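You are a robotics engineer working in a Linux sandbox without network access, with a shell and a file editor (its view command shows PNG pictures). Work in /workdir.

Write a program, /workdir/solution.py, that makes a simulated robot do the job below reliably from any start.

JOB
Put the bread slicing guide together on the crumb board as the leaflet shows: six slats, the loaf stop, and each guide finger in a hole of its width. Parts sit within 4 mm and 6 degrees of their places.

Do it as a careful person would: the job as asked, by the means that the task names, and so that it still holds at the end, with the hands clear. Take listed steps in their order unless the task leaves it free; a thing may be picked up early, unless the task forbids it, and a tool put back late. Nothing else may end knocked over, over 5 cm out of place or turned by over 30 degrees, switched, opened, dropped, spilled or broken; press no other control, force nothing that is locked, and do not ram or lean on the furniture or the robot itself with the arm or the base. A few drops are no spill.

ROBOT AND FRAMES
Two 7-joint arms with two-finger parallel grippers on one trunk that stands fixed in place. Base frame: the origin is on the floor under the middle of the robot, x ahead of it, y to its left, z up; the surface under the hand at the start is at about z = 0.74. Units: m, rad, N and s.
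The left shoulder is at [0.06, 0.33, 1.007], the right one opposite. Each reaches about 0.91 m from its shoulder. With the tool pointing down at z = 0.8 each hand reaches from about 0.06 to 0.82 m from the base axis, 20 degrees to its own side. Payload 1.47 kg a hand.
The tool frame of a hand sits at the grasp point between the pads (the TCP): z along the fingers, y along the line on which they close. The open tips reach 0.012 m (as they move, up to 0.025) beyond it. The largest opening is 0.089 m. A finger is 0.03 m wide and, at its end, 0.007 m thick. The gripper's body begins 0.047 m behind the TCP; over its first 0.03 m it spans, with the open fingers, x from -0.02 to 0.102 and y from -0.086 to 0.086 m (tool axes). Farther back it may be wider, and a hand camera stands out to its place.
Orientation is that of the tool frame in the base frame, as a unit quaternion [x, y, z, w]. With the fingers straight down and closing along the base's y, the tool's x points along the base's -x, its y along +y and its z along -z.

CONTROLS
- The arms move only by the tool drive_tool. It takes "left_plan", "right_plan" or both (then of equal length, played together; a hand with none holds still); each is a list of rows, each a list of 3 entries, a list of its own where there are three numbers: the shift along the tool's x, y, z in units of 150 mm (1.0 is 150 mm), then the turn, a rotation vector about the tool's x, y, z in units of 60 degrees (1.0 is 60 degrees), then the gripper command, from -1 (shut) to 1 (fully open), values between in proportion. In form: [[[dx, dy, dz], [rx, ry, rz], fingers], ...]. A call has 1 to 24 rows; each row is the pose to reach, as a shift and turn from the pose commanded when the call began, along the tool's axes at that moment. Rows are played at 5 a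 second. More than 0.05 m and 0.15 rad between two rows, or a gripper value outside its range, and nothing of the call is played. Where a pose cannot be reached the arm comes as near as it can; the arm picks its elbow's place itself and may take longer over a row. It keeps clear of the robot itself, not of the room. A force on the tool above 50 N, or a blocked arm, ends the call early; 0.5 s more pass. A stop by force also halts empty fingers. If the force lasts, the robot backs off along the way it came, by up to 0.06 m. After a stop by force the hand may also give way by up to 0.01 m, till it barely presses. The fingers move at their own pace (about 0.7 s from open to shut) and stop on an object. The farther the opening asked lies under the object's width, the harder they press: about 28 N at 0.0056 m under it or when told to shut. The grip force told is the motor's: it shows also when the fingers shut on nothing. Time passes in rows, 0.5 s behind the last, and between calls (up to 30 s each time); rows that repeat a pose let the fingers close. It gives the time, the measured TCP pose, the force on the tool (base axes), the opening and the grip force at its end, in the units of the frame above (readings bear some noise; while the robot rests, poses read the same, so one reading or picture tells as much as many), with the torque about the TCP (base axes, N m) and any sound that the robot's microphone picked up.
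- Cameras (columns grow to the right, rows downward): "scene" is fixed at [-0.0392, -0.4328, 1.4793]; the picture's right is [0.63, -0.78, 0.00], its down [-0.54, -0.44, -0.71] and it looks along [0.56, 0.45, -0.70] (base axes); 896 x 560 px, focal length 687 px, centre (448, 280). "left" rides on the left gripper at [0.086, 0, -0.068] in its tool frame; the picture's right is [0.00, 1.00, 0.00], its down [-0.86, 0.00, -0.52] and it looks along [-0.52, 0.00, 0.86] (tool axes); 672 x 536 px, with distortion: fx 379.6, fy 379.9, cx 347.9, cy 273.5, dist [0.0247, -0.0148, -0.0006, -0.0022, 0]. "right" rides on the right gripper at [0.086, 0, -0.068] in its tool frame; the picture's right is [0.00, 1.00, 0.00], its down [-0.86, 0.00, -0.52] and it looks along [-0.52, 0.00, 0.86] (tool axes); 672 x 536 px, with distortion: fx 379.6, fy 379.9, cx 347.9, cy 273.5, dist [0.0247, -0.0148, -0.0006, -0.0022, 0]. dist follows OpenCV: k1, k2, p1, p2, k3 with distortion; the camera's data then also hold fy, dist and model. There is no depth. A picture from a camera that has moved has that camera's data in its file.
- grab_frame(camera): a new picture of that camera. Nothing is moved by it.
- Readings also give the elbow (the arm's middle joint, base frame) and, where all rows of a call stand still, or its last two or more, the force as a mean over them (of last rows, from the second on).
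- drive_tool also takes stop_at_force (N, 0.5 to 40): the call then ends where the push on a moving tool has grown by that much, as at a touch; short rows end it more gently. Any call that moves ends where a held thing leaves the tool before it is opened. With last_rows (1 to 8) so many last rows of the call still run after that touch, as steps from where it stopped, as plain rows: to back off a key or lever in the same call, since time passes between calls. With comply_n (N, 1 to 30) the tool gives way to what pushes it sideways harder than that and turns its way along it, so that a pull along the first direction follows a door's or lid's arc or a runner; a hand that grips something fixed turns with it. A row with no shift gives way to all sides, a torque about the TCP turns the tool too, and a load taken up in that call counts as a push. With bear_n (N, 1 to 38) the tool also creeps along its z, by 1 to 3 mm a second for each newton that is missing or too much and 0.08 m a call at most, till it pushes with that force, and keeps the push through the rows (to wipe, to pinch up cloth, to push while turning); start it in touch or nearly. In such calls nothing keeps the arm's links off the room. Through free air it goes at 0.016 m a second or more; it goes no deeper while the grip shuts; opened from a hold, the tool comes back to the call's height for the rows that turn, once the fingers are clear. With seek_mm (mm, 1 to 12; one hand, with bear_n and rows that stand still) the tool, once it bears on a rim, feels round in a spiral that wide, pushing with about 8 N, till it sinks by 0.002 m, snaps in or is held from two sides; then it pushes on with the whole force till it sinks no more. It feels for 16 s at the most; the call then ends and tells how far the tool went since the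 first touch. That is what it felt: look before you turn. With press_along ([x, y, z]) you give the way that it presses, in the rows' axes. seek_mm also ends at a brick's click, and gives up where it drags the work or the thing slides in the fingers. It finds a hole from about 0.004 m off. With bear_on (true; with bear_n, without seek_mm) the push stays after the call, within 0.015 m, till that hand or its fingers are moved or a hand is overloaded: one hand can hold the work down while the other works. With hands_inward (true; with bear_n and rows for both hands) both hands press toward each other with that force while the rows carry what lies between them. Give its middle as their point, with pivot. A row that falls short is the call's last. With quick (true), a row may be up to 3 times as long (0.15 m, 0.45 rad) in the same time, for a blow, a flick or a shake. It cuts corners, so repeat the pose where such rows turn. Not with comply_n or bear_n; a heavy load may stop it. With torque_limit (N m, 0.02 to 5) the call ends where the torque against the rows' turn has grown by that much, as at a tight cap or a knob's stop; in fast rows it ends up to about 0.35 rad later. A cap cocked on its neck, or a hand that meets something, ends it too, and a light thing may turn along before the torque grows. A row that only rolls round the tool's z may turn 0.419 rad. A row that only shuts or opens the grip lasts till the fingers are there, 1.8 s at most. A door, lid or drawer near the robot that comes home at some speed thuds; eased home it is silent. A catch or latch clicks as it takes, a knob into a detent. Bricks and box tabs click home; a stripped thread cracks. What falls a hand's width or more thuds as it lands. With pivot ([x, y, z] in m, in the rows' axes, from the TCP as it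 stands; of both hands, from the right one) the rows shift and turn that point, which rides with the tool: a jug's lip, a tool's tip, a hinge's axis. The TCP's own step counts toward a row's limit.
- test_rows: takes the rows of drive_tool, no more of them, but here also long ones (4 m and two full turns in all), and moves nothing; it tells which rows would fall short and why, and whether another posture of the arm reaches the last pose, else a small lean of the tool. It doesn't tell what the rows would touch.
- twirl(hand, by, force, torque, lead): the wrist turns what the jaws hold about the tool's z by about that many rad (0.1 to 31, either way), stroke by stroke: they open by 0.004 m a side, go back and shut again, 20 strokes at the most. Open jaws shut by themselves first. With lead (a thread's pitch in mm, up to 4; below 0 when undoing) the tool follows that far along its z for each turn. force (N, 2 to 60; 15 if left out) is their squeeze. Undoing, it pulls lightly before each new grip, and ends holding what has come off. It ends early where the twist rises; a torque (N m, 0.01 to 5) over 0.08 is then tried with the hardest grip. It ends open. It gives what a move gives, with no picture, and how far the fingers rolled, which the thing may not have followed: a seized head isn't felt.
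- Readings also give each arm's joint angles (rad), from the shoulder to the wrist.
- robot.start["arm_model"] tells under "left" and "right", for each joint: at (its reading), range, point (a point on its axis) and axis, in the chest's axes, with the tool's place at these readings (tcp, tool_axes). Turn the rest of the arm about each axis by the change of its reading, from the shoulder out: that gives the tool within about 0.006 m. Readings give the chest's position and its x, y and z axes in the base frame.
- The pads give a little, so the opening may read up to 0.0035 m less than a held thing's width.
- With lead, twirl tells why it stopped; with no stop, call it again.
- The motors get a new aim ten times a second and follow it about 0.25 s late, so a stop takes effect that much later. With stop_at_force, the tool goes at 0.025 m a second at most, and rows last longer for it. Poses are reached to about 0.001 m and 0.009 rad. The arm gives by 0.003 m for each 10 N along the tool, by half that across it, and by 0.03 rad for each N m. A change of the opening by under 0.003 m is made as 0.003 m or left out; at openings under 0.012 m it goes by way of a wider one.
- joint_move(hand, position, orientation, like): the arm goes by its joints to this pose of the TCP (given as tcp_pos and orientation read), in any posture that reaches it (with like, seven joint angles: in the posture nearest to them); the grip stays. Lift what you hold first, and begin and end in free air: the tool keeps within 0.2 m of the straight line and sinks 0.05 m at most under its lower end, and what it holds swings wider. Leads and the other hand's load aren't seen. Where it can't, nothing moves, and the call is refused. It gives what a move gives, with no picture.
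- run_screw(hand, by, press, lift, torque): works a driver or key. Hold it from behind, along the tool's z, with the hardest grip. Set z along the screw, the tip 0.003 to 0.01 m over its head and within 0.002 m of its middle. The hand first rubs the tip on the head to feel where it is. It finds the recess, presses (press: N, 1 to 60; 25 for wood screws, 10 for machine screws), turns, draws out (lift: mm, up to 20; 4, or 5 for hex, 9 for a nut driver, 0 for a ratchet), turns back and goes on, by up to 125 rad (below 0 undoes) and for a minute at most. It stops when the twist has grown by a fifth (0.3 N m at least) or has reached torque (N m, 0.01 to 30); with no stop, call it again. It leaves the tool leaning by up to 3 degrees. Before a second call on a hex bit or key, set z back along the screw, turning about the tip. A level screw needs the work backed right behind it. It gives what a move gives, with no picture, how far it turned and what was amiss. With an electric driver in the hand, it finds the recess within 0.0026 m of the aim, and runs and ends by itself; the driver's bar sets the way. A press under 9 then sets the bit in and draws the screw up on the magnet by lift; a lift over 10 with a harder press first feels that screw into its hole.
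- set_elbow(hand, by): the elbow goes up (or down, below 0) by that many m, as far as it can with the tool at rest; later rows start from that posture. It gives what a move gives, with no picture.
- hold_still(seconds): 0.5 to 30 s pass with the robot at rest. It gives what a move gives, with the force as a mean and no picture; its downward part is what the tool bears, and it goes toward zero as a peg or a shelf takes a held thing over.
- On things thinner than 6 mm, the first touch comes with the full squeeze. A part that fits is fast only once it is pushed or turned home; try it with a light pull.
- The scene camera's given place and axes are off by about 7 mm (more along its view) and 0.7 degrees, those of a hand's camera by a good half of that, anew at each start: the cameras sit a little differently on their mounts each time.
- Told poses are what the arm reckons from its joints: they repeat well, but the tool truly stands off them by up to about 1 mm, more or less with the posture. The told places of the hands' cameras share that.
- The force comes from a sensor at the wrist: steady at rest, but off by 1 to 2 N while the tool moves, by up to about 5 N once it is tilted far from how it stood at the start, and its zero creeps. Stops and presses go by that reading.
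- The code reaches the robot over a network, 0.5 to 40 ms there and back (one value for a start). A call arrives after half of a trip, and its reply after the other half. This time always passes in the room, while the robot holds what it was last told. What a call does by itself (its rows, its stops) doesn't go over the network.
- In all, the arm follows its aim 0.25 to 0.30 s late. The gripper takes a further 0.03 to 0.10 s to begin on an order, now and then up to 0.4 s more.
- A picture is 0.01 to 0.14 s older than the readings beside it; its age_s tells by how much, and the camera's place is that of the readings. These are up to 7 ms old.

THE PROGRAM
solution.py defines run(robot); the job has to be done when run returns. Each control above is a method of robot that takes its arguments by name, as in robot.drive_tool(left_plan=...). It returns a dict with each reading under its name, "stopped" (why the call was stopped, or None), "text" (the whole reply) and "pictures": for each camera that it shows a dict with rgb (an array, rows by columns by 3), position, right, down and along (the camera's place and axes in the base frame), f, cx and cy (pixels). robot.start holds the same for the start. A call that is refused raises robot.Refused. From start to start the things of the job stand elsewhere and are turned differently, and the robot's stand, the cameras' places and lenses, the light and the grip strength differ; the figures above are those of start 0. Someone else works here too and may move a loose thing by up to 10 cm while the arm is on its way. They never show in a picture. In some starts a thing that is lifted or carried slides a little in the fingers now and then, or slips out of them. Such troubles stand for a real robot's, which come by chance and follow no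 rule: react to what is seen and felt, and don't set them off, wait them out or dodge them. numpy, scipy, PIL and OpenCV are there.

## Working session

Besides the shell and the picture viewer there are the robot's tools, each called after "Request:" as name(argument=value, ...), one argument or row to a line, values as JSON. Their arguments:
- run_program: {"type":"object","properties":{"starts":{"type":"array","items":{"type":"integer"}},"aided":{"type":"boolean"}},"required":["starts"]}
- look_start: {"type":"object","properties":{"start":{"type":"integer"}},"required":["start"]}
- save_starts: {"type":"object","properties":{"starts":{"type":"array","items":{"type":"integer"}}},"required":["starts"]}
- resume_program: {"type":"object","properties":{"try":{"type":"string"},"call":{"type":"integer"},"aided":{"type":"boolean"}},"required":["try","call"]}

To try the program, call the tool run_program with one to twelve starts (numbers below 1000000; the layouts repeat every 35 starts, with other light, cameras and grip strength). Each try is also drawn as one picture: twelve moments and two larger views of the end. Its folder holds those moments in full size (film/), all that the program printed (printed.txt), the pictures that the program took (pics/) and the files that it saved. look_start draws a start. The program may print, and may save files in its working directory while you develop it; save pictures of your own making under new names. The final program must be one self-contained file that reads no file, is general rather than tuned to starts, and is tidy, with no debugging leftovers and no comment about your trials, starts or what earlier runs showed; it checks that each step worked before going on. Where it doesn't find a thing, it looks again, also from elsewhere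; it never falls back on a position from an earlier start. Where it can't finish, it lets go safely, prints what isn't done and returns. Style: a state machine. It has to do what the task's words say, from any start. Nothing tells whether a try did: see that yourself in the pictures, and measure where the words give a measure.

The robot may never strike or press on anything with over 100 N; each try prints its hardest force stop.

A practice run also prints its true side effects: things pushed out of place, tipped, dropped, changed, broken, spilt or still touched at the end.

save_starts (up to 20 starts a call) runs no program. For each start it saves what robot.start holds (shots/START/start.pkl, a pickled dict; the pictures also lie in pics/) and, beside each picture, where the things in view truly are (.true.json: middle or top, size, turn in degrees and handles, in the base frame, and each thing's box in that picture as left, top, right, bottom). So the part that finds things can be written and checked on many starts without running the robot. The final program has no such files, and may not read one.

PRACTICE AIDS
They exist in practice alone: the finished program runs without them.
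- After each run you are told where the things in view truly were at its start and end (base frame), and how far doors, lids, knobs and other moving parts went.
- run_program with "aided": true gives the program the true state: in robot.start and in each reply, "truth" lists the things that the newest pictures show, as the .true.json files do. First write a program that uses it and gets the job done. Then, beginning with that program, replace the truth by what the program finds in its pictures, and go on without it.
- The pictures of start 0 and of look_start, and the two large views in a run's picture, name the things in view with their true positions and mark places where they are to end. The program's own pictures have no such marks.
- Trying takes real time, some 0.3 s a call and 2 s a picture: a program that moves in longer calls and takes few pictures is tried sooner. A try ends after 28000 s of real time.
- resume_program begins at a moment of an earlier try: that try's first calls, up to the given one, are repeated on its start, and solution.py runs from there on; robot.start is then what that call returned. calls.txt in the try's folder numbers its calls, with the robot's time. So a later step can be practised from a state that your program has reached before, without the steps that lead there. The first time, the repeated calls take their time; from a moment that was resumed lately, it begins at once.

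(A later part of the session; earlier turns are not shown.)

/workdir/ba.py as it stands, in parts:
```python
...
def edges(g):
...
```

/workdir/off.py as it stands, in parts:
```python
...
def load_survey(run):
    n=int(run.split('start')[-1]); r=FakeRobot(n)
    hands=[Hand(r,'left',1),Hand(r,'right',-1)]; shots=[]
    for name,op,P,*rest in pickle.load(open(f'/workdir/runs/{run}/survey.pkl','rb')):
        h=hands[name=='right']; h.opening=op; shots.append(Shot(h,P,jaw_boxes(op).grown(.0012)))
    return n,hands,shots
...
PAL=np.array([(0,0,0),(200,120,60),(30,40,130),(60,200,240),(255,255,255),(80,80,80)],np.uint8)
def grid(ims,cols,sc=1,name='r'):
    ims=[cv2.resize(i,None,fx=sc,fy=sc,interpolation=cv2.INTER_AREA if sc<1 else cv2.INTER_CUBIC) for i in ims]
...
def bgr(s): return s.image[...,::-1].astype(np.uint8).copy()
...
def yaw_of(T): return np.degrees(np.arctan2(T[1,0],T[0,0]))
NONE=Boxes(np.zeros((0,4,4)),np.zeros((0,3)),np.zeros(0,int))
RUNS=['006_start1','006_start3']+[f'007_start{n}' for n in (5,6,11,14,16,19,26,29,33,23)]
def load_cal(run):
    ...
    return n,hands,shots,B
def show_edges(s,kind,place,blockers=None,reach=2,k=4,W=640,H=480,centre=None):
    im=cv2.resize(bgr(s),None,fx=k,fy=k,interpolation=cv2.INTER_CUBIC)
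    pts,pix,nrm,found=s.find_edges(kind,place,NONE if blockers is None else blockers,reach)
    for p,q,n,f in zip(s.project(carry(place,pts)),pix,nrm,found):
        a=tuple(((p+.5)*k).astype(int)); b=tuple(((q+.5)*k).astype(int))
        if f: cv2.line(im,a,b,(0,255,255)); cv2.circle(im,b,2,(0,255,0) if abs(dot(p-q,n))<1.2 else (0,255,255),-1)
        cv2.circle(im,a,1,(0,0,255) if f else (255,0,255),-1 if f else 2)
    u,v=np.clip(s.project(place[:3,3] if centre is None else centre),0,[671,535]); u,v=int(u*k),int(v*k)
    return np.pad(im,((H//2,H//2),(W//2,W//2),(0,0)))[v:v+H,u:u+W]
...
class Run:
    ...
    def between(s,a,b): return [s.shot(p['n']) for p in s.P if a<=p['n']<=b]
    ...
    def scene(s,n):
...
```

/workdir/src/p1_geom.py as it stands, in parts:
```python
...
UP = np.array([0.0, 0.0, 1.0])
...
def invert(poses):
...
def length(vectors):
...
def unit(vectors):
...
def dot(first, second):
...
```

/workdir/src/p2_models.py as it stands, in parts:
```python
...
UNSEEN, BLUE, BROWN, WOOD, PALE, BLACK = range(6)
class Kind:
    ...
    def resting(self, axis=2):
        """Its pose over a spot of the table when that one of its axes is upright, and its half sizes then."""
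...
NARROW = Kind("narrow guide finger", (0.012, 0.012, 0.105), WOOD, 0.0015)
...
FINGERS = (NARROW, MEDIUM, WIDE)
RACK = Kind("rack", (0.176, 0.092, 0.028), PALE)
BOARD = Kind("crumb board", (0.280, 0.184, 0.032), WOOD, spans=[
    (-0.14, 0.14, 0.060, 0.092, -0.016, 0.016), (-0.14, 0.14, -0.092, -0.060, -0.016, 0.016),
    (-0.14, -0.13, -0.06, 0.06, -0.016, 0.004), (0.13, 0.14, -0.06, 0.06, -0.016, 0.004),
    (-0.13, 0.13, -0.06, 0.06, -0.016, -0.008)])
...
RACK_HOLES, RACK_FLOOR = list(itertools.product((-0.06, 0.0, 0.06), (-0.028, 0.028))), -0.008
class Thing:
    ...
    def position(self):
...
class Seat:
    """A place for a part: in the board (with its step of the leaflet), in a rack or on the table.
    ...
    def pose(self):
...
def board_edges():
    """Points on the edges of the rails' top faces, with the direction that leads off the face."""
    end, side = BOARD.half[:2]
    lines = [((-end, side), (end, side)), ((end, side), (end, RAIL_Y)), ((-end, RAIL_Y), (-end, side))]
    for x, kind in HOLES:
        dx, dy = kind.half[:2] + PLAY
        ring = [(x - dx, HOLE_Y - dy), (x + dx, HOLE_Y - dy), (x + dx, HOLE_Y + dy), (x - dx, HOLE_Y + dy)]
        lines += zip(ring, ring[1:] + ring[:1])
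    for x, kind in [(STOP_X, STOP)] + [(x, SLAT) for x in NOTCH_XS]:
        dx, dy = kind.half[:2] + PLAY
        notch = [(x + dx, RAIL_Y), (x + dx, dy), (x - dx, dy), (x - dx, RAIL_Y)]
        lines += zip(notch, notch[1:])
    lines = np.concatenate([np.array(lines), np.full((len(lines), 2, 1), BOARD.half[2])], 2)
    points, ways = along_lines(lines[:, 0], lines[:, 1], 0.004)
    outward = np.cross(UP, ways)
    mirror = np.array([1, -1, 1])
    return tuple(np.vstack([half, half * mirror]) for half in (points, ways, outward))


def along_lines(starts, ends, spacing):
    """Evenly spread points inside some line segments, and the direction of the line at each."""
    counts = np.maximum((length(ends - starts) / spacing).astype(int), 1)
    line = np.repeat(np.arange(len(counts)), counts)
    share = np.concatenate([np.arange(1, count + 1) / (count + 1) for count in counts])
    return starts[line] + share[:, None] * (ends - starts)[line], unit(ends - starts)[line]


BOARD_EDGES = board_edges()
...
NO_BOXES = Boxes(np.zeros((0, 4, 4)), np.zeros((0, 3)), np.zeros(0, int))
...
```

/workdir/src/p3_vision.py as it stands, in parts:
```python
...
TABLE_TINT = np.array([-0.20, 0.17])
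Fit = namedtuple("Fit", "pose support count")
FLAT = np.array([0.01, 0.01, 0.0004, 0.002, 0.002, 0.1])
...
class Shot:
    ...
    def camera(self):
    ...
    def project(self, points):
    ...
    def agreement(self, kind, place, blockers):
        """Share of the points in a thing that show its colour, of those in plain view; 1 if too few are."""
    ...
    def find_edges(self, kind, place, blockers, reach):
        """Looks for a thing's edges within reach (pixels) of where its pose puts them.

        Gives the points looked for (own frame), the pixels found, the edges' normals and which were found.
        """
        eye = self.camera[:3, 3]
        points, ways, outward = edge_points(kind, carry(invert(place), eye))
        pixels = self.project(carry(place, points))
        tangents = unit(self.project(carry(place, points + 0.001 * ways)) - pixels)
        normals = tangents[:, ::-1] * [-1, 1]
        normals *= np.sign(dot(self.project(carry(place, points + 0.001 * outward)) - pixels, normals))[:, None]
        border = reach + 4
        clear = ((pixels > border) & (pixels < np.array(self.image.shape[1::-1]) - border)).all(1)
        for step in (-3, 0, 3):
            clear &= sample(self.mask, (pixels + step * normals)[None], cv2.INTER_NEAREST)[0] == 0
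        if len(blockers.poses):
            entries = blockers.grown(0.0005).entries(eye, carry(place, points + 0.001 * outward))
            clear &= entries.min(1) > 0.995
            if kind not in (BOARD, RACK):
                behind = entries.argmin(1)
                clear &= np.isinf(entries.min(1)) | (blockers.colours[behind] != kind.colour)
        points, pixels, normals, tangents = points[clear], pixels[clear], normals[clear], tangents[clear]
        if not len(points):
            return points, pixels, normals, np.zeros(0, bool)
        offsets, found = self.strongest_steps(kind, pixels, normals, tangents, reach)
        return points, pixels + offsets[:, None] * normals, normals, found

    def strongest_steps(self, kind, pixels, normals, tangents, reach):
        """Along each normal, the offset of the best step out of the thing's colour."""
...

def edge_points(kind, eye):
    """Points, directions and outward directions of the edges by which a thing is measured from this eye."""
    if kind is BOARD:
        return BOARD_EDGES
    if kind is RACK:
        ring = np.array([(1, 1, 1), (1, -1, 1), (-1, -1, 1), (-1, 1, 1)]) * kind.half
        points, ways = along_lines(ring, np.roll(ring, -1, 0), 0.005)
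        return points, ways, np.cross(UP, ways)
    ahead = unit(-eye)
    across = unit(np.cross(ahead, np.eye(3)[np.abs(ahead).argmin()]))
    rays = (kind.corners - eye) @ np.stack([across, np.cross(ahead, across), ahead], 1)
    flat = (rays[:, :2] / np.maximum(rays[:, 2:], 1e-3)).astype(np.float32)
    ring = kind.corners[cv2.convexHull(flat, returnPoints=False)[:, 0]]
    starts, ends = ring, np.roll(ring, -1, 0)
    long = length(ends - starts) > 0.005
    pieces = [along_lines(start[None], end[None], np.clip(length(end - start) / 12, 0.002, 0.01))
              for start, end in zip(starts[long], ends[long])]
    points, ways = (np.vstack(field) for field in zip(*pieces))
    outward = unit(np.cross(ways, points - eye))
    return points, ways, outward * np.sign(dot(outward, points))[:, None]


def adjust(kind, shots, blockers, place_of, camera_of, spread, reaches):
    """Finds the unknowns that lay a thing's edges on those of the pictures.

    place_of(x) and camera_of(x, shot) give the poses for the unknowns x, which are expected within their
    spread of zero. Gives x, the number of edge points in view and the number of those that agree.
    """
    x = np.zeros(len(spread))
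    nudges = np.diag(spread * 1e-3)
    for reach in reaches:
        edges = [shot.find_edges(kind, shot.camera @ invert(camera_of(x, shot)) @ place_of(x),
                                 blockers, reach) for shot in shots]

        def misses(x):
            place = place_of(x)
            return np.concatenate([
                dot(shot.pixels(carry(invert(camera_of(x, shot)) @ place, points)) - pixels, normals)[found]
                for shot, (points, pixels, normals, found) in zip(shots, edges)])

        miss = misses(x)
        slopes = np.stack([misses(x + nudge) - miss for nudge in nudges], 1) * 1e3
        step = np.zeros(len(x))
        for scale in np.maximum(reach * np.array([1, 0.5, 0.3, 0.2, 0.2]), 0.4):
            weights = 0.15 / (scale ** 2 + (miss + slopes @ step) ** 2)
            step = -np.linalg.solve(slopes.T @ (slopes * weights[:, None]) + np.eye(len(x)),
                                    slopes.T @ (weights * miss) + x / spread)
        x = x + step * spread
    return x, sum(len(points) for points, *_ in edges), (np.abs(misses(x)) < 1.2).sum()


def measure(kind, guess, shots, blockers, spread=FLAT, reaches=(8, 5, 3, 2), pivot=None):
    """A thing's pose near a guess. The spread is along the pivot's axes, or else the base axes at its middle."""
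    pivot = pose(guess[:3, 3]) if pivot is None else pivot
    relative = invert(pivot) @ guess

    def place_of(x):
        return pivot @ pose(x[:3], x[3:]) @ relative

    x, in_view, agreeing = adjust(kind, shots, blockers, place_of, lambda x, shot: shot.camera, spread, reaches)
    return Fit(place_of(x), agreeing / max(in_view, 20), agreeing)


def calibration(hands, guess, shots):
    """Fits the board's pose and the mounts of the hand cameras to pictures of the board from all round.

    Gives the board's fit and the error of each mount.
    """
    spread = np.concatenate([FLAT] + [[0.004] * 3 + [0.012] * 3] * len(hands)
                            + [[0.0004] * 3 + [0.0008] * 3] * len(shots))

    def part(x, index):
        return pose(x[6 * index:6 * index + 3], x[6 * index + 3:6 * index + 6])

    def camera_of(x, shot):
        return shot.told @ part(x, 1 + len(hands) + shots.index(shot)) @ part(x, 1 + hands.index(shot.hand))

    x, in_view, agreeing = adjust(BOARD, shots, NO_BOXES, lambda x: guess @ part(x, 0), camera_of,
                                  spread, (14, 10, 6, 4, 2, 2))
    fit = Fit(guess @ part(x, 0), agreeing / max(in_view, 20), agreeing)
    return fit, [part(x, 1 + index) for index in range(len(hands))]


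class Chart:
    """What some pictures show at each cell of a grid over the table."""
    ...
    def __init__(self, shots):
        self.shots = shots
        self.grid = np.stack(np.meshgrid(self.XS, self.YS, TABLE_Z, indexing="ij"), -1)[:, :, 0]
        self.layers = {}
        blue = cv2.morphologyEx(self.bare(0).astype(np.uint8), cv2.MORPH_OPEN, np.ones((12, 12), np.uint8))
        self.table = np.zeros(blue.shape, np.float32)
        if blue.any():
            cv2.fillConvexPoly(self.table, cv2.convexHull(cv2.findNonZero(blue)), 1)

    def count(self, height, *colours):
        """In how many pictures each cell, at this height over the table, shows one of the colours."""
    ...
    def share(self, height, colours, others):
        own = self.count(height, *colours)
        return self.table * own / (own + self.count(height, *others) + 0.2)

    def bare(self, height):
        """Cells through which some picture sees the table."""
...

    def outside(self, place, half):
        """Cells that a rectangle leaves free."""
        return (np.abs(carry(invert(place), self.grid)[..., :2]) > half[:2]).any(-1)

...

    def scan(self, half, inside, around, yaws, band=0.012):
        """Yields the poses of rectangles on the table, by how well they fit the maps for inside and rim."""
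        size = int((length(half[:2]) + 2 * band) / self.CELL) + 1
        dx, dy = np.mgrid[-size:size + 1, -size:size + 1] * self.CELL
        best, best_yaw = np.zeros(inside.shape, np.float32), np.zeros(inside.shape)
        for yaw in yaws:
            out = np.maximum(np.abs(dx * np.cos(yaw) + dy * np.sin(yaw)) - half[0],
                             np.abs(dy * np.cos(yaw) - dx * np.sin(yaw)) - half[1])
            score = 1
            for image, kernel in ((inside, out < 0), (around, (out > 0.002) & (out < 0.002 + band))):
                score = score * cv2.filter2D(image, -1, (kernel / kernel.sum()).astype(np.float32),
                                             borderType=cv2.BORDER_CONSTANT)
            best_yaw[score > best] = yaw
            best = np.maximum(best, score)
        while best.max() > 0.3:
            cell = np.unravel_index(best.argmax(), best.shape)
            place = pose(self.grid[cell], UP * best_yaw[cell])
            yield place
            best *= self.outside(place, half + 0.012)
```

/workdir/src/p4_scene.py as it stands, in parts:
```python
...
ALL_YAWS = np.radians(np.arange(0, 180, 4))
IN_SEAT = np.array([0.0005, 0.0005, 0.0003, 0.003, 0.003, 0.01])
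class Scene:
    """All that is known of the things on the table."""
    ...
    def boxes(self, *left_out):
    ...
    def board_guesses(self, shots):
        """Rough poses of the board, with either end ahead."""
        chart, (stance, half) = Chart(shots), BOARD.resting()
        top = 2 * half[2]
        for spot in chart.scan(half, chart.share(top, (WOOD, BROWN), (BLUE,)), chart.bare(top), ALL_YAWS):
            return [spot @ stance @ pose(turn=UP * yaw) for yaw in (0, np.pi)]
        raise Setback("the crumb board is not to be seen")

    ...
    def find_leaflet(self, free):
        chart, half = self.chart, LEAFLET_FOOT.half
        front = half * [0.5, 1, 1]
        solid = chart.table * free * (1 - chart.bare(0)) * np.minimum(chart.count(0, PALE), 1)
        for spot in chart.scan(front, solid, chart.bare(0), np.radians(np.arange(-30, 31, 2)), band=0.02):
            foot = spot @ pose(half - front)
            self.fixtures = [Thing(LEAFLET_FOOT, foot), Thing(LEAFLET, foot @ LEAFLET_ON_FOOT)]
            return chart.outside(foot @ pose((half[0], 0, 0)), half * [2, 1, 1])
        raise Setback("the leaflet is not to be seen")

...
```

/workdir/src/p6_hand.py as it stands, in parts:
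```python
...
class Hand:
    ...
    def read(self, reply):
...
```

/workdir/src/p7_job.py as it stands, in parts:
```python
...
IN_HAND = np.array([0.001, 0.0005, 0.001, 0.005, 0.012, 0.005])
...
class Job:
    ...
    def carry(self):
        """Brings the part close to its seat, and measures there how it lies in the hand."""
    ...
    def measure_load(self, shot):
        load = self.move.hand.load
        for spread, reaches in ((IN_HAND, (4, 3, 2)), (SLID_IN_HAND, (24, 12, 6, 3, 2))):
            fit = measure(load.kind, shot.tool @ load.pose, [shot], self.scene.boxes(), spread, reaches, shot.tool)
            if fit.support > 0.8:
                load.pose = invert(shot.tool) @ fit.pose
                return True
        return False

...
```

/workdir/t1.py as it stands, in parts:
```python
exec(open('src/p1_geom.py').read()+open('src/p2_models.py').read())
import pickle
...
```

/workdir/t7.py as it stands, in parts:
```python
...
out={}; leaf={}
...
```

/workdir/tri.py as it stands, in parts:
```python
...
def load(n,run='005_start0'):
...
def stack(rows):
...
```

View /workdir/pics/r.png

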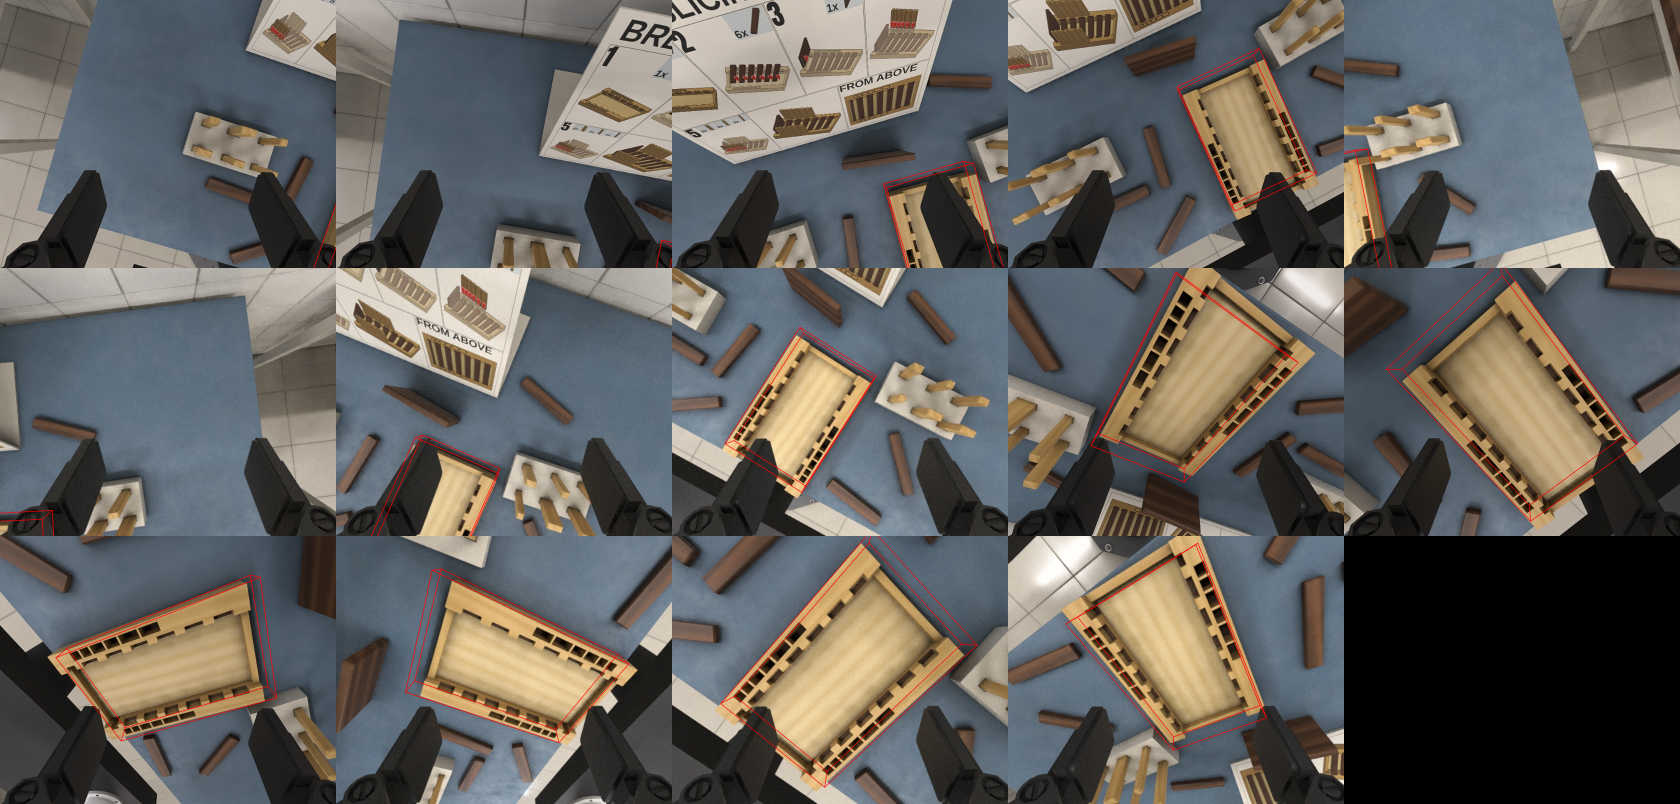

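```bash
cd /workdir && cat > t11.py <<'EOF'
exec(open('/workdir/off.py').read())
R=Run('008_start1')
for a,b in ((222,237),(271,286),(290,305),(309,324)):
    shots=R.between(a,b); sc=R.scene(209)
    racks=sc.racks; sc.racks=[]; sc.parts=[p for p in sc.parts if p.seat]
    for rack in racks:
        fit=measure(RACK,rack.pose,shots,sc.boxes()); print(a,'rack',fit.support,fit.count,(fit.pose-rack.pose)[:3,3]*1e3)
        rack.pose=fit.pose; sc.racks.append(rack)
        for x,y in RACK_HOLES:
            seat=Seat(rack,NARROW,pose((x,y,RACK_FLOOR)))
            print('   ',np.array([s.agreement(NARROW,seat.pose,sc.boxes()) for s in shots]).round(2), [round(measure(k,seat.pose,shots,sc.boxes(),IN_SEAT,(3,2)).support,2) for k in FINGERS])
    if a==222: grid([bgr(s) for s in shots[:4]]+[PAL[s.classes] for s in shots[:4]],4,.6)
EOF
python t11.py
```

```text
222 rack 0.8111702127659575 305 [-0.2042 -0.0499  0.275 ]
    [1. 1. 1. 1. 1. 1. 1. 1.] [np.float64(0.51), np.float64(0.9), np.float64(0.46)]
    [1. 1. 1. 1. 1. 1. 1. 1.] [np.float64(0.24), np.float64(0.41), np.float64(0.75)]
    [1. 1. 1. 1. 1. 1. 1. 1.] [np.float64(0.93), np.float64(0.28), np.float64(0.28)]
    [1. 1. 1. 1. 1. 1. 1. 1.] [np.float64(0.23), np.float64(0.34), np.float64(0.88)]
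    [1. 1. 1. 1. 1. 1. 1. 1.] [np.float64(0.36), np.float64(1.0), np.float64(0.33)]
    [1. 1. 1. 1. 1. 1. 1. 1.] [np.float64(0.97), np.float64(0.55), np.float64(0.18)]
222 rack 0.8658008658008658 200 [-0.0471  0.0754 -0.0715]
    [1. 1. 1. 1. 1. 1. 1. 1.] [np.float64(1.0), np.float64(0.46), np.float64(0.16)]
    [1. 1. 1. 1. 1. 1. 1. 1.] [np.float64(0.99), np.float64(0.44), np.float64(0.4)]
    [1. 1. 1. 1. 1. 1. 1. 1.] [np.float64(0.23), np.float64(0.28), np.float64(0.96)]
    [1. 1. 1. 1. 1. 1. 1. 1.] [np.float64(0.38), np.float64(0.84), np.float64(0.26)]
    [1. 1. 1. 1. 1. 1. 1. 1.] [np.float64(0.5), np.float64(1.0), np.float64(0.26)]
    [1. 1. 1. 1. 1. 1. 1. 1.] [np.float64(0.19), np.float64(0.3), np.float64(1.0)]
271 rack 0.9097744360902256 363 [-0.137  -0.0243  0.2591]
    [1. 1. 1. 1. 1. 1. 1. 1.] [np.float64(0.47), np.float64(0.89), np.float64(0.33)]
    [1. 1. 1. 1. 1. 1. 1. 1.] [np.float64(0.2), np.float64(0.33), np.float64(0.92)]
    [1. 1. 1. 1. 1. 1. 1. 1.] [np.float64(0.81), np.float64(0.25), np.float64(0.19)]
    [1. 1. 1. 1. 1. 1. 1. 1.] [np.float64(0.27), np.float64(0.44), np.float64(0.88)]
    [1. 1. 1. 1. 1. 1. 1. 1.] [np.float64(0.59), np.float64(0.96), np.float64(0.38)]
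    [1. 1. 1. 1. 1. 1. 1. 1.] [np.float64(0.94), np.float64(0.53), np.float64(0.41)]
271 rack 0.869198312236287 206 [ 0.0294 -0.0911  0.0426]
    [1. 1. 1. 1. 1. 1. 1. 1.] [np.float64(0.95), np.float64(0.53), np.float64(0.42)]
    [1. 1. 1. 1. 1. 1. 1. 1.] [np.float64(0.92), np.float64(0.43), np.float64(0.33)]
    [1. 1. 1. 1. 1. 1. 1. 1.] [np.float64(0.22), np.float64(0.24), np.float64(0.92)]
    [1. 1. 1. 1. 1. 1. 1. 1.] [np.float64(0.45), np.float64(0.45), np.float64(0.4)]
    [1. 1. 1. 1. 1. 1. 1. 1.] [np.float64(0.2), np.float64(1.0), np.float64(0.28)]
    [1. 1. 1. 1. 1. 1. 1. 1.] [np.float64(0.15), np.float64(0.28), np.float64(0.98)]
290 rack 0.7111650485436893 293 [-0.2549  0.2044  0.161 ]
    [1. 1. 1. 1. 1. 1. 1. 1.] [np.float64(0.36), np.float64(0.96), np.float64(0.38)]
    [1. 1. 1. 1. 1. 1. 1. 1.] [np.float64(0.3), np.float64(0.43), np.float64(0.87)]
    [1. 1. 1. 1. 1. 1. 1. 1.] [np.float64(0.88), np.float64(0.36), np.float64(0.32)]
    [1. 1. 1. 1. 1. 1. 1. 1.] [np.float64(0.28), np.float64(0.36), np.float64(0.88)]
    [1. 1. 1. 1. 1. 1. 1. 1.] [np.float64(0.32), np.float64(0.96), np.float64(0.3)]
    [1. 1. 1. 1. 1. 1. 1. 1.] [np.float64(0.95), np.float64(0.28), np.float64(0.16)]
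290 rack 0.8609865470852018 192 [0.1145 0.0957 0.0252]
    [1. 1. 1. 1. 1. 1. 1. 1.] [np.float64(1.0), np.float64(0.2), np.float64(0.02)]
    [1. 1. 1. 1. 1. 1. 1. 1.] [np.float64(0.98), np.float64(0.58), np.float64(0.39)]
    [1. 1. 1. 1. 1. 1. 1. 1.] [np.float64(0.17), np.float64(0.38), np.float64(0.98)]
    [1. 1. 1. 1. 1. 1. 1. 1.] [np.float64(0.24), np.float64(0.95), np.float64(0.23)]
    [1. 1. 1. 1. 1. 1. 1. 1.] [np.float64(0.48), np.float64(0.96), np.float64(0.36)]
    [1. 1. 1. 1. 1. 1. 1. 1.] [np.float64(0.25), np.float64(0.27), np.float64(1.0)]
309 rack 0.8790322580645161 436 [-0.2527 -0.0002  0.259 ]
    [1. 1. 1. 1. 1. 1. 1. 1.] [np.float64(0.51), np.float64(0.93), np.float64(0.52)]
    [1. 1. 1. 1. 1. 1. 1. 1.] [np.float64(0.32), np.float64(0.46), np.float64(0.95)]
    [1. 1. 1. 1. 1. 1. 1. 1.] [np.float64(0.9), np.float64(0.44), np.float64(0.23)]
    [1. 1. 1. 1. 1. 1. 1. 1.] [np.float64(0.35), np.float64(0.46), np.float64(0.93)]
    [1. 1. 1. 1. 1. 1. 1. 1.] [np.float64(0.4), np.float64(0.89), np.float64(0.35)]
    [1. 1. 1. 1. 1. 1. 1. 1.] [np.float64(0.94), np.float64(0.29), np.float64(0.2)]
309 rack 0.8375634517766497 165 [-0.0891 -0.0134 -0.0072]
    [1. 1. 1. 1. 1. 1. 1. 1.] [np.float64(1.0), np.float64(0.38), np.float64(0.33)]
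    [1. 1. 1. 1. 1. 1. 1. 1.] [np.float64(0.65), np.float64(0.7), np.float64(0.7)]
    [1. 1. 1. 1. 1. 1. 1. 1.] [np.float64(0.16), np.float64(0.26), np.float64(0.97)]
    [1. 1. 1. 1. 1. 1. 1. 1.] [np.float64(0.22), np.float64(0.94), np.float64(0.26)]
    [1. 1. 1. 1. 1. 1. 1. 1.] [np.float64(0.33), np.float64(0.99), np.float64(0.29)]
    [1. 1. 1. 1. 1. 1. 1. 1.] [np.float64(0.11), np.float64(0.15), np.float64(1.0)]
```

View /workdir/pics/r.png

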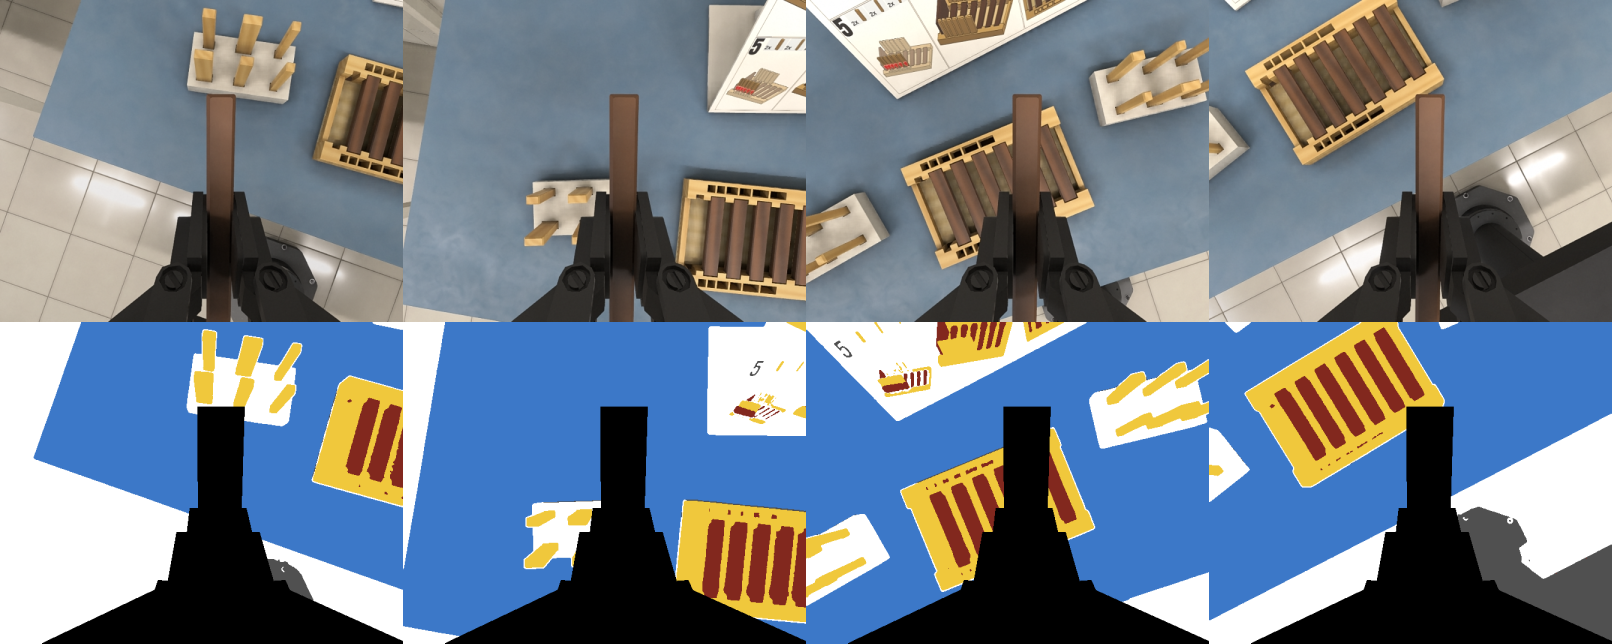

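```bash
cd /workdir && cat > t11.py <<'EOF'
exec(open('/workdir/off.py').read())
R=Run('008_start1'); ims=[]
for a,b in ((222,237),(271,286),(290,305),(309,324)):
    shots=R.between(a,b); sc=R.scene(209)
    racks=sc.racks; sc.racks=[]; sc.parts=[p for p in sc.parts if p.seat]
    print('true',[(r.position.round(3),round(yaw_of(r.pose))) for r in racks])
    sc.chart=chart=Chart(shots); free=chart.outside(sc.board.pose,BOARD.half); free&=sc.find_leaflet(free)
    stance,half=RACK.resting()
    inside = free * chart.share(2 * half[2], (PALE,), (BLUE,))
    for spot in itertools.islice(chart.scan(half, inside, chart.bare(2 * half[2]), ALL_YAWS), 4):
        fit = measure(RACK, spot @ stance, shots, sc.boxes()); print('  ',spot[:3,3],round(yaw_of(spot)),fit.support,fit.pose[:3,3])
    ims+=[cv2.cvtColor((np.clip(x,0,1)*255).astype(np.uint8)[::-1,::-1].copy(),cv2.COLOR_GRAY2BGR) for x in (inside,chart.bare(2*half[2]))]
grid(ims,4)
EOF
python t11.py
```

```text
true [(array([ 0.727, -0.129,  0.754]), 85), (array([0.648, 0.485, 0.754]), 102)]
   [0.648 0.484 0.74 ] 100 0.8658008658008658 [0.6478 0.4851 0.7539]
   [0.936 0.28  0.74 ] 12 0.4031413612565445 [0.9383 0.2764 0.7541]
true [(array([ 0.727, -0.129,  0.754]), 85), (array([0.648, 0.485, 0.754]), 102)]
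   [ 0.728 -0.128  0.74 ] 84 0.9095477386934674 [ 0.7266 -0.1291  0.754 ]
   [0.648 0.484 0.74 ] 100 0.869198312236287 [0.6479 0.485  0.754 ]
   [ 0.716 -0.228  0.74 ] 84 0.30673316708229426 [ 0.7178 -0.2303  0.7539]
true [(array([ 0.727, -0.129,  0.754]), 85), (array([0.648, 0.485, 0.754]), 102)]
   [0.648 0.484 0.74 ] 100 0.8609865470852018 [0.6479 0.4852 0.754 ]
   [0.928 0.276 0.74 ] 20 0.19487179487179487 [0.9303 0.2777 0.754 ]
true [(array([ 0.727, -0.129,  0.754]), 85), (array([0.648, 0.485, 0.754]), 102)]
   [ 0.728 -0.128  0.74 ] 84 0.8790322580645161 [ 0.7265 -0.1291  0.754 ]
   [0.648 0.484 0.74 ] 100 0.8375634517766497 [0.6477 0.4851 0.754 ]
   [ 0.72  -0.228  0.74 ] 88 0.33774834437086093 [ 0.7176 -0.2304  0.754 ]
```

View /workdir/pics/r.png

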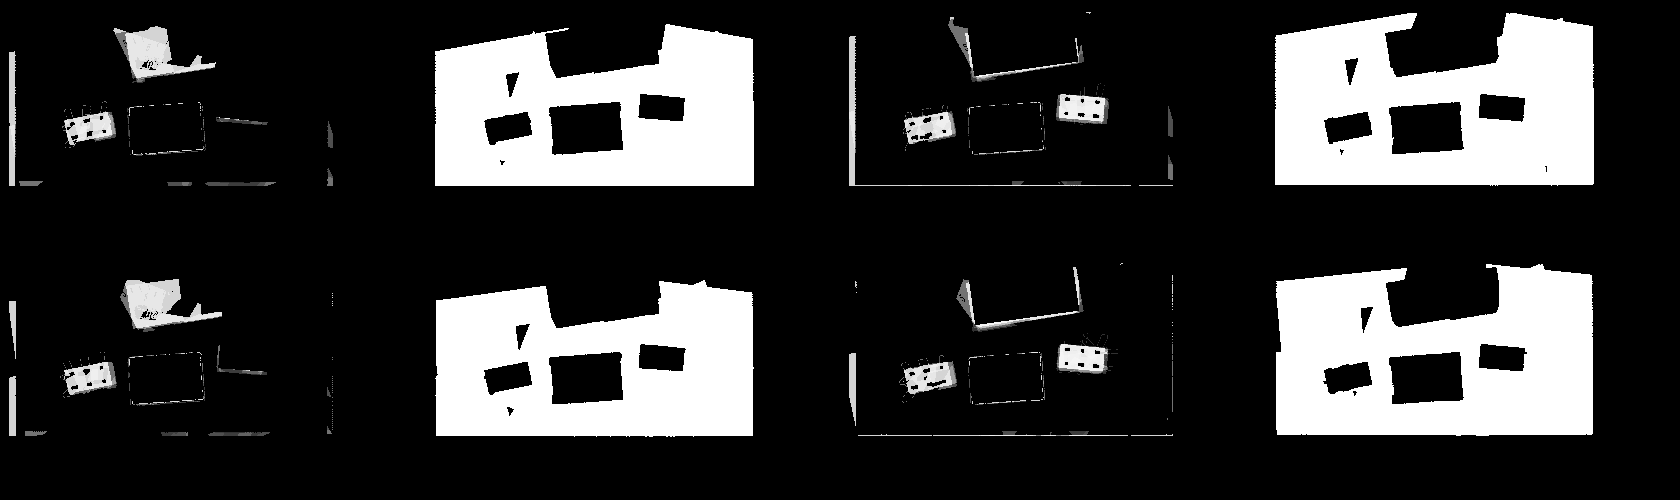

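```bash
cd /workdir && mkdir -p bak/v1 && cp src/* bak/v1/ && python - <<'EOF'
import re
def sub(f,a,b):
    s=open('src/'+f).read(); assert s.count(a)==1,(f,a,s.count(a)); open('src/'+f,'w').write(s.replace(a,b))
sub('p2_models.py','''    """Points on the edges of the rails' top faces, with the direction that leads off the face."""''','''    """The edges of the rails' top faces."""''')
sub('p2_models.py','''    points, ways = along_lines(lines[:, 0], lines[:, 1], 0.004)
    outward = np.cross(UP, ways)
    mirror = np.array([1, -1, 1])
    return tuple(np.vstack([half, half * mirror]) for half in (points, ways, outward))


def along_lines(starts, ends, spacing):
    """Evenly spread points inside some line segments, and the direction of the line at each."""
    counts = np.maximum((length(ends - starts) / spacing).astype(int), 1)
    line = np.repeat(np.arange(len(counts)), counts)
    share = np.concatenate([np.arange(1, count + 1) / (count + 1) for count in counts])
    return starts[line] + share[:, None] * (ends - starts)[line], unit(ends - starts)[line]
''','''    lines = np.concatenate([lines, lines[:, ::-1] * [1, -1, 1]])
    return along_lines(lines[:, 0], lines[:, 1], 0.004)


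def along_lines(starts, ends, spacing):
    """Evenly spread points inside some line segments, with the direction and the number of the line at each."""
    counts = np.maximum((length(ends - starts) / spacing).astype(int), 1)
    line = np.repeat(np.arange(len(counts)), counts)
    share = np.concatenate([np.arange(1, count + 1) / (count + 1) for count in counts])
    return starts[line] + share[:, None] * (ends - starts)[line], unit(ends - starts)[line], line
''')
sub('p3_vision.py','''        Gives the points looked for (own frame), the pixels found, the edges' normals and which were found.
        """
        eye = self.camera[:3, 3]
        points, ways, outward = edge_points(kind, carry(invert(place), eye))''','''        Each edge in view has about the same weight, however many points it has.
        """
        eye = self.camera[:3, 3]
        points, ways, lines, outward = edge_points(kind, carry(invert(place), eye))''')
sub('p3_vision.py','''        points, pixels, normals, tangents = points[clear], pixels[clear], normals[clear], tangents[clear]
        if not len(points):
            return points, pixels, normals, np.zeros(0, bool)
        offsets, found = self.strongest_steps(kind, pixels, normals, tangents, reach)
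        return points, pixels + offsets[:, None] * normals, normals, found
''','''        points, lines, pixels, normals, tangents = (field[clear] for field in (points, lines, pixels, normals, tangents))
        if not len(points):
            return Edges(points, pixels, normals, np.zeros(0), 0)
        offsets, found = self.strongest_steps(kind, pixels, normals, tangents, reach)
        weights = np.minimum(8 / np.bincount(lines)[lines], 1)
        pixels = pixels + offsets[:, None] * normals
        return Edges(points[found], pixels[found], normals[found], weights[found], weights.sum())
''')
sub('p3_vision.py','''Fit = namedtuple("Fit", "pose support count")''','''Edges = namedtuple("Edges", "points pixels normals weights sought")
Fit = namedtuple("Fit", "pose support count")''')
s=open('src/p3_vision.py').read()
a=s.index('def edge_points'); b=s.index('def adjust')
s=s[:a]+'''def edge_points(kind, eye):
    """Points on the edges by which a thing is measured from this eye, as along_lines gives them, and the ways out."""
    if kind in (BOARD, RACK):
        ring = np.array([(1, 1, 1), (1, -1, 1), (-1, -1, 1), (-1, 1, 1)]) * kind.half
        points, ways, lines = BOARD_EDGES if kind is BOARD else along_lines(ring, np.roll(ring, -1, 0), 0.005)
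        return points, ways, lines, np.cross(UP, ways)
    ahead = unit(-eye)
    across = unit(np.cross(ahead, np.eye(3)[np.abs(ahead).argmin()]))
    rays = (kind.corners - eye) @ np.stack([across, np.cross(ahead, across), ahead], 1)
    flat = (rays[:, :2] / np.maximum(rays[:, 2:], 1e-3)).astype(np.float32)
    ring = kind.corners[cv2.convexHull(flat, returnPoints=False)[:, 0]]
    spans = np.roll(ring, -1, 0) - ring
    long = length(spans) > 0.005
    spacing = np.clip(length(spans[long]) / 12, 0.0015, 0.025 * max(length(eye), 0.08))
    points, ways, lines = along_lines(ring[long], (ring + spans)[long], spacing)
    outward = unit(np.cross(ways, points - eye))
    return points, ways, lines, outward * np.sign(dot(outward, points))[:, None]


'''+s[b:]
open('src/p3_vision.py','w').write(s)
sub('p3_vision.py','''    spread of zero. Gives x, the number of edge points in view and the number of those that agree.''','''    spread of zero. Gives x, the share of the edges in view that agree, and their weight.''')
sub('p3_vision.py','''                dot(shot.pixels(carry(invert(camera_of(x, shot)) @ place, points)) - pixels, normals)[found]
                for shot, (points, pixels, normals, found) in zip(shots, edges)])''','''                dot(shot.pixels(carry(invert(camera_of(x, shot)) @ place, points)) - pixels, normals)
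                for shot, (points, pixels, normals, *_) in zip(shots, edges)])''')
sub('p3_vision.py','''    return x, sum(len(points) for points, *_ in edges), (np.abs(misses(x)) < 1.2).sum()''','''    agreeing = np.concatenate([edge.weights for edge in edges]) @ (np.abs(misses(x)) < 1.2)
    return x, agreeing / max(sum(edge.sought for edge in edges), 18), agreeing''')
sub('p3_vision.py','''    x, in_view, agreeing = adjust(kind, shots, blockers, place_of, lambda x, shot: shot.camera, spread, reaches)
    return Fit(place_of(x), agreeing / max(in_view, 20), agreeing)''','''    x, support, count = adjust(kind, shots, blockers, place_of, lambda x, shot: shot.camera, spread, reaches)
    return Fit(place_of(x), support, count)''')
sub('p3_vision.py','''    x, in_view, agreeing = adjust(BOARD, shots, NO_BOXES, lambda x: guess @ part(x, 0), camera_of,
                                  spread, (14, 10, 6, 4, 2, 2))
    fit = Fit(guess @ part(x, 0), agreeing / max(in_view, 20), agreeing)
    return fit, [part(x, 1 + index) for index in range(len(hands))]''','''    x, support, count = adjust(BOARD, shots, NO_BOXES, lambda x: guess @ part(x, 0), camera_of,
                               spread, (14, 10, 6, 4, 2, 2))
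    return Fit(guess @ part(x, 0), support, count), [part(x, 1 + index) for index in range(len(hands))]''')
sub('p3_vision.py','''        return self.table * own / (own + self.count(height, *others) + 0.2)
''','''        return cv2.dilate(self.table, np.ones((9, 9), np.uint8)) * own / (own + self.count(height, *others) + 0.2)
''')
sub('p3_vision.py','''    def outside(self, place, half):''','''    def empty(self, height):
        """Cells that are bare or lie beyond the table's edges."""
        return np.maximum(self.bare(height), 0.8 * (1 - self.table))

    def outside(self, place, half):''')
sub('p3_vision.py','''            score = 1
            for image, kernel in ((inside, out < 0), (around, (out > 0.002) & (out < 0.002 + band))):
                score = score * cv2.filter2D(image, -1, (kernel / kernel.sum()).astype(np.float32),
                                             borderType=cv2.BORDER_CONSTANT)
''','''            filled, rimmed = (
                cv2.filter2D(image, -1, (kernel / kernel.sum()).astype(np.float32), borderType=cv2.BORDER_CONSTANT)
                for image, kernel in ((inside, out < 0), (around, (out > 0.002) & (out < 0.002 + band))))
            score = filled ** strictness * rimmed
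''')
sub('p3_vision.py','''    def scan(self, half, inside, around, yaws, band=0.012):''','''    def scan(self, half, inside, around, yaws, band=0.012, strictness=1):''')
sub('p4_scene.py','''chart.share(top, (WOOD, BROWN), (BLUE,)), chart.bare(top), ALL_YAWS)''','''chart.share(top, (WOOD, BROWN), (BLUE,)), chart.empty(top), ALL_YAWS)''')
sub('p4_scene.py','''        solid = chart.table * free * (1 - chart.bare(0)) * np.minimum(chart.count(0, PALE), 1)
        for spot in chart.scan(front, solid, chart.bare(0), np.radians(np.arange(-30, 31, 2)), band=0.02):''','''        solid = free * (1 - chart.bare(0)) * np.minimum(chart.count(0, PALE, WOOD, BROWN) + 0.9, 1)
        for spot in chart.scan(front, solid, chart.bare(0), np.radians(np.arange(-30, 31, 2)), 0.02, strictness=6):''')
s=open('off.py').read()
s=s.replace('''    pts,pix,nrm,found=s.find_edges(kind,place,NONE if blockers is None else blockers,reach)
    for p,q,n,f in zip(s.project(carry(place,pts)),pix,nrm,found):''','''    pts,pix,nrm,found,_=s.find_edges(kind,place,NONE if blockers is None else blockers,reach)
    for p,q,n,f in zip(s.project(carry(place,pts)),pix,nrm,found):''')
open('off.py','w').write(s)
EOF
cat t7.py; cat > t11.py <<'EOF'
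exec(open('/workdir/off.py').read())
L=pickle.load(open('leaflets.pkl','rb'))
def test(name,shots,B,n):
    sc=Scene(); g=sc.board_guesses(shots)[0]; sc.board.pose=B
    sc.chart=chart=Chart(shots); free=chart.outside(sc.board.pose,BOARD.half); sc.find_leaflet(free); f=sc.fixtures[0].pose
    print(name,'board guess off',((g-B)[:2,3]*1e3).round(),round((yaw_of(g)-yaw_of(B)+90)%180-90,1),'leaflet',f[:2,3],round(yaw_of(f)),'before',(L[n][:2,3],round(yaw_of(L[n]))) if n in L else None)
R=Run('008_start1')
for a,b in ((0,19),(222,237),(241,256),(271,286),(290,305),(309,324),(329,344)): test(a,R.between(a,b),R.scene(209).board.pose,1)
R=Run('008_start0')
for a,b in ((0,19),(38,56)): test(a,R.between(a,b),R.scene(90).board.pose,0)
for r in RUNS:
    n,h,shots=load_survey(r); test(r,shots[:8],load_cal(r)[3],n)
EOF
python t11.py
```

```text
from off import *
out={}; leaf={}
for run in RUNS:
    n,hands,shots=load_survey(run); t=time.time()
    sc=Scene(); res=[calibration(hands,g,shots) for g in sc.board_guesses(shots[:8])]
    fit,E=max(res,key=lambda r:r[0].support)
    for h,e in zip(hands,E): h.mount_error=e
    for s in shots: s.classify()
    sc.board.pose=fit.pose; t1=time.time()
    sc.find_the_rest(shots)
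    T=truth(n); errs=[]
    for tt in T:
        c=[p for p in sc.parts+[sc.board] if p.kind.name==tt['name'].replace('board slat','slat')]
        p=min(c,key=lambda p:length(p.position-tt['centre']),default=None)
        errs.append(99 if p is None else length(p.position-tt['centre'])*1e3)
    print(n,['%.2f'%r[0].support for r in res],len(sc.racks),[sc.missing(k) for k in PARTS],'maxerr %.1f'%max(errs),'%.1f %.1f s'%(t1-t,time.time()-t1),'min support %.2f'%min(p.fit.support for p in sc.parts if hasattr(p,'fit')))
    out[run]=(fit.pose,E); leaf[n]=sc.fixtures[0].pose
pickle.dump(out,open('cals.pkl','wb')); pickle.dump(leaf,open('leaflets.pkl','wb'))
0 board guess off [-0. -5.] -2.1 leaflet [0.9892 0.1047] 10 before (array([0.9855, 0.107 ]), 8)
222 board guess off [-0. -1.] 1.9 leaflet [0.9852 0.1047] 10 before (array([0.9855, 0.107 ]), 8)
241 board guess off [-0. -5.] 1.9 leaflet [0.9852 0.1087] 10 before (array([0.9855, 0.107 ]), 8)
271 board guess off [-0. -1.] -2.1 leaflet [0.9852 0.1087] 10 before (array([0.9855, 0.107 ]), 8)
290 board guess off [-0. -1.] -2.1 leaflet [0.9852 0.1087] 10 before (array([0.9855, 0.107 ]), 8)
309 board guess off [-0. -1.] -2.1 leaflet [0.9852 0.1087] 10 before (array([0.9855, 0.107 ]), 8)
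329 board guess off [-0. -1.] 1.9 leaflet [0.9852 0.1047] 10 before (array([0.9855, 0.107 ]), 8)
0 board guess off [-1. -5.] 0.5 leaflet [0.818  0.1383] -2 before None
38 board guess off [-1. -5.] 0.5 leaflet [0.814  0.1343] -2 before None
006_start1 board guess off [-0. -5.] -2.0 leaflet [0.9892 0.1047] 10 before (array([0.9855, 0.107 ]), 8)
006_start3 board guess off [ 4. -2.] 1.6 leaflet [0.882  0.0663] -2 before (array([0.878, 0.068]), 0)
007_start5 board guess off [-3.  0.] -0.9 leaflet [ 0.9095 -0.007 ] -8 before (array([ 0.9055, -0.007 ]), -8)
007_start6 board guess off [ 0. -6.] 0.1 leaflet [0.41   0.3463] -2 before (array([ 0.906 , -0.0583]), 2)
007_start11 board guess off [-1.  2.] -1.5 leaflet [ 0.97   -0.0783] 2 before (array([ 0.966 , -0.0783]), 2)
007_start14 board guess off [-1. -5.] 0.7 leaflet [0.9377 0.0028] -6 before (array([0.9417, 0.0108]), -6)
007_start16 board guess off [ 2. -2.] 1.6 leaflet [ 0.9537 -0.0252] -6 before (array([ 0.9497, -0.0252]), -6)
007_start19 board guess off [-4. -3.] -0.3 leaflet [ 0.974  -0.0263] 2 before (array([ 0.974 , -0.0263]), 2)
007_start26 board guess off [3. 1.] -1.8 leaflet [ 0.9419 -0.0235] -4 before (array([ 0.9379, -0.0235]), -4)
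007_start29 board guess off [ 5. -0.] 1.6 leaflet [ 0.994 -0.008] 0 before (array([ 0.99  , -0.0057]), -2)
007_start33 board guess off [5. 2.] -0.6 leaflet [ 0.9815 -0.013 ] 8 before (array([ 0.9775, -0.017 ]), 8)
007_start23 board guess off [-3. -2.] -1.0 leaflet [0.8899 0.0005] -4 before (array([0.8939, 0.0005]), -4)
```

```bash
cd /workdir && python - <<'EOF'
def sub(f,a,b):
    s=open('src/'+f).read(); assert s.count(a)==1,(f,a,s.count(a)); open('src/'+f,'w').write(s.replace(a,b))
sub('p3_vision.py','''        return cv2.dilate(self.table, np.ones((9, 9), np.uint8)) * own / (own + self.count(height, *others) + 0.2)
''','''        return self.near_table * own / (own + self.count(height, *others) + 0.2)
''')
sub('p3_vision.py','''            cv2.fillConvexPoly(self.table, cv2.convexHull(cv2.findNonZero(blue)), 1)
''','''            cv2.fillConvexPoly(self.table, cv2.convexHull(cv2.findNonZero(blue)), 1)
        self.near_table = cv2.dilate(self.table, np.ones((11, 11), np.uint8))
''')
sub('p4_scene.py','solid = free * (1','solid = chart.near_table * free * (1')
sub('p7_job.py','(IN_HAND, (4, 3, 2))','(IN_HAND, (6, 4, 2))')
EOF
python t11.py | awk '{print}' | cut -c1-120; python - <<'EOF'
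import pickle
P=pickle.load(open('/workdir/runs/008_start1/pics.pkl','rb'))
for p in P:
    if p['n'] in (209,211): print(p['n'],[t for t in p['truth'] if 'stop' in t['name']], len(p['truth']))
EOF
```

```text
0 board guess off [-0. -5.] -2.1 leaflet [0.9892 0.1047] 10 before (array([0.9855, 0.107 ]), 8)
222 board guess off [-0. -1.] 1.9 leaflet [0.9852 0.1047] 10 before (array([0.9855, 0.107 ]), 8)
241 board guess off [-0. -5.] 1.9 leaflet [0.9852 0.1087] 10 before (array([0.9855, 0.107 ]), 8)
271 board guess off [-0. -1.] -2.1 leaflet [0.9852 0.1087] 10 before (array([0.9855, 0.107 ]), 8)
290 board guess off [-0. -1.] -2.1 leaflet [0.9852 0.1087] 10 before (array([0.9855, 0.107 ]), 8)
309 board guess off [-0. -1.] -2.1 leaflet [0.9852 0.1087] 10 before (array([0.9855, 0.107 ]), 8)
329 board guess off [-0. -1.] 1.9 leaflet [0.9852 0.1047] 10 before (array([0.9855, 0.107 ]), 8)
0 board guess off [-1. -5.] 0.5 leaflet [0.818  0.1383] -2 before None
38 board guess off [-1. -5.] 0.5 leaflet [0.814  0.1343] -2 before None
006_start1 board guess off [-0. -5.] -2.0 leaflet [0.9892 0.1047] 10 before (array([0.9855, 0.107 ]), 8)
006_start3 board guess off [ 4. -2.] 1.6 leaflet [0.882  0.0663] -2 before (array([0.878, 0.068]), 0)
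007_start5 board guess off [-3.  0.] -0.9 leaflet [ 0.9095 -0.007 ] -8 before (array([ 0.9055, -0.007 ]), -8)
007_start6 board guess off [ 0. -6.] 0.1 leaflet [ 0.906  -0.0623] 2 before (array([ 0.906 , -0.0583]), 2)
007_start11 board guess off [-1.  2.] -1.5 leaflet [ 0.97   -0.0783] 2 before (array([ 0.966 , -0.0783]), 2)
007_start14 board guess off [-1. -5.] 0.7 leaflet [0.9377 0.0028] -6 before (array([0.9417, 0.0108]), -6)
007_start16 board guess off [ 2. -2.] 1.6 leaflet [ 0.9537 -0.0252] -6 before (array([ 0.9497, -0.0252]), -6)
007_start19 board guess off [-4. -3.] -0.3 leaflet [ 0.974  -0.0263] 2 before (array([ 0.974 , -0.0263]), 2)
007_start26 board guess off [3. 1.] -1.8 leaflet [ 0.9419 -0.0235] -4 before (array([ 0.9379, -0.0235]), -4)
007_start29 board guess off [ 5. -0.] 1.6 leaflet [ 0.994 -0.008] 0 before (array([ 0.99  , -0.0057]), -2)
007_start33 board guess off [5. 2.] -0.6 leaflet [ 0.9815 -0.013 ] 8 before (array([ 0.9775, -0.017 ]), 8)
007_start23 board guess off [-3. -2.] -1.0 leaflet [0.8899 0.0005] -4 before (array([0.8939, 0.0005]), -4)
209 [{'name': 'loaf stop', 'centre': [0.636, 0.292, 0.915], 'size': [0.012, 0.135, 0.08], 'yaw': 94.0, 'tilt': 1, 'foot_top_z': [0.875, 0.955]}] 16
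211 [{'name': 'loaf stop', 'centre': [0.631, 0.341, 0.915], 'size': [0.012, 0.135, 0.08], 'yaw': 94.0, 'tilt': 1, 'foot_top_z': [0.874, 0.955]}] 16
```

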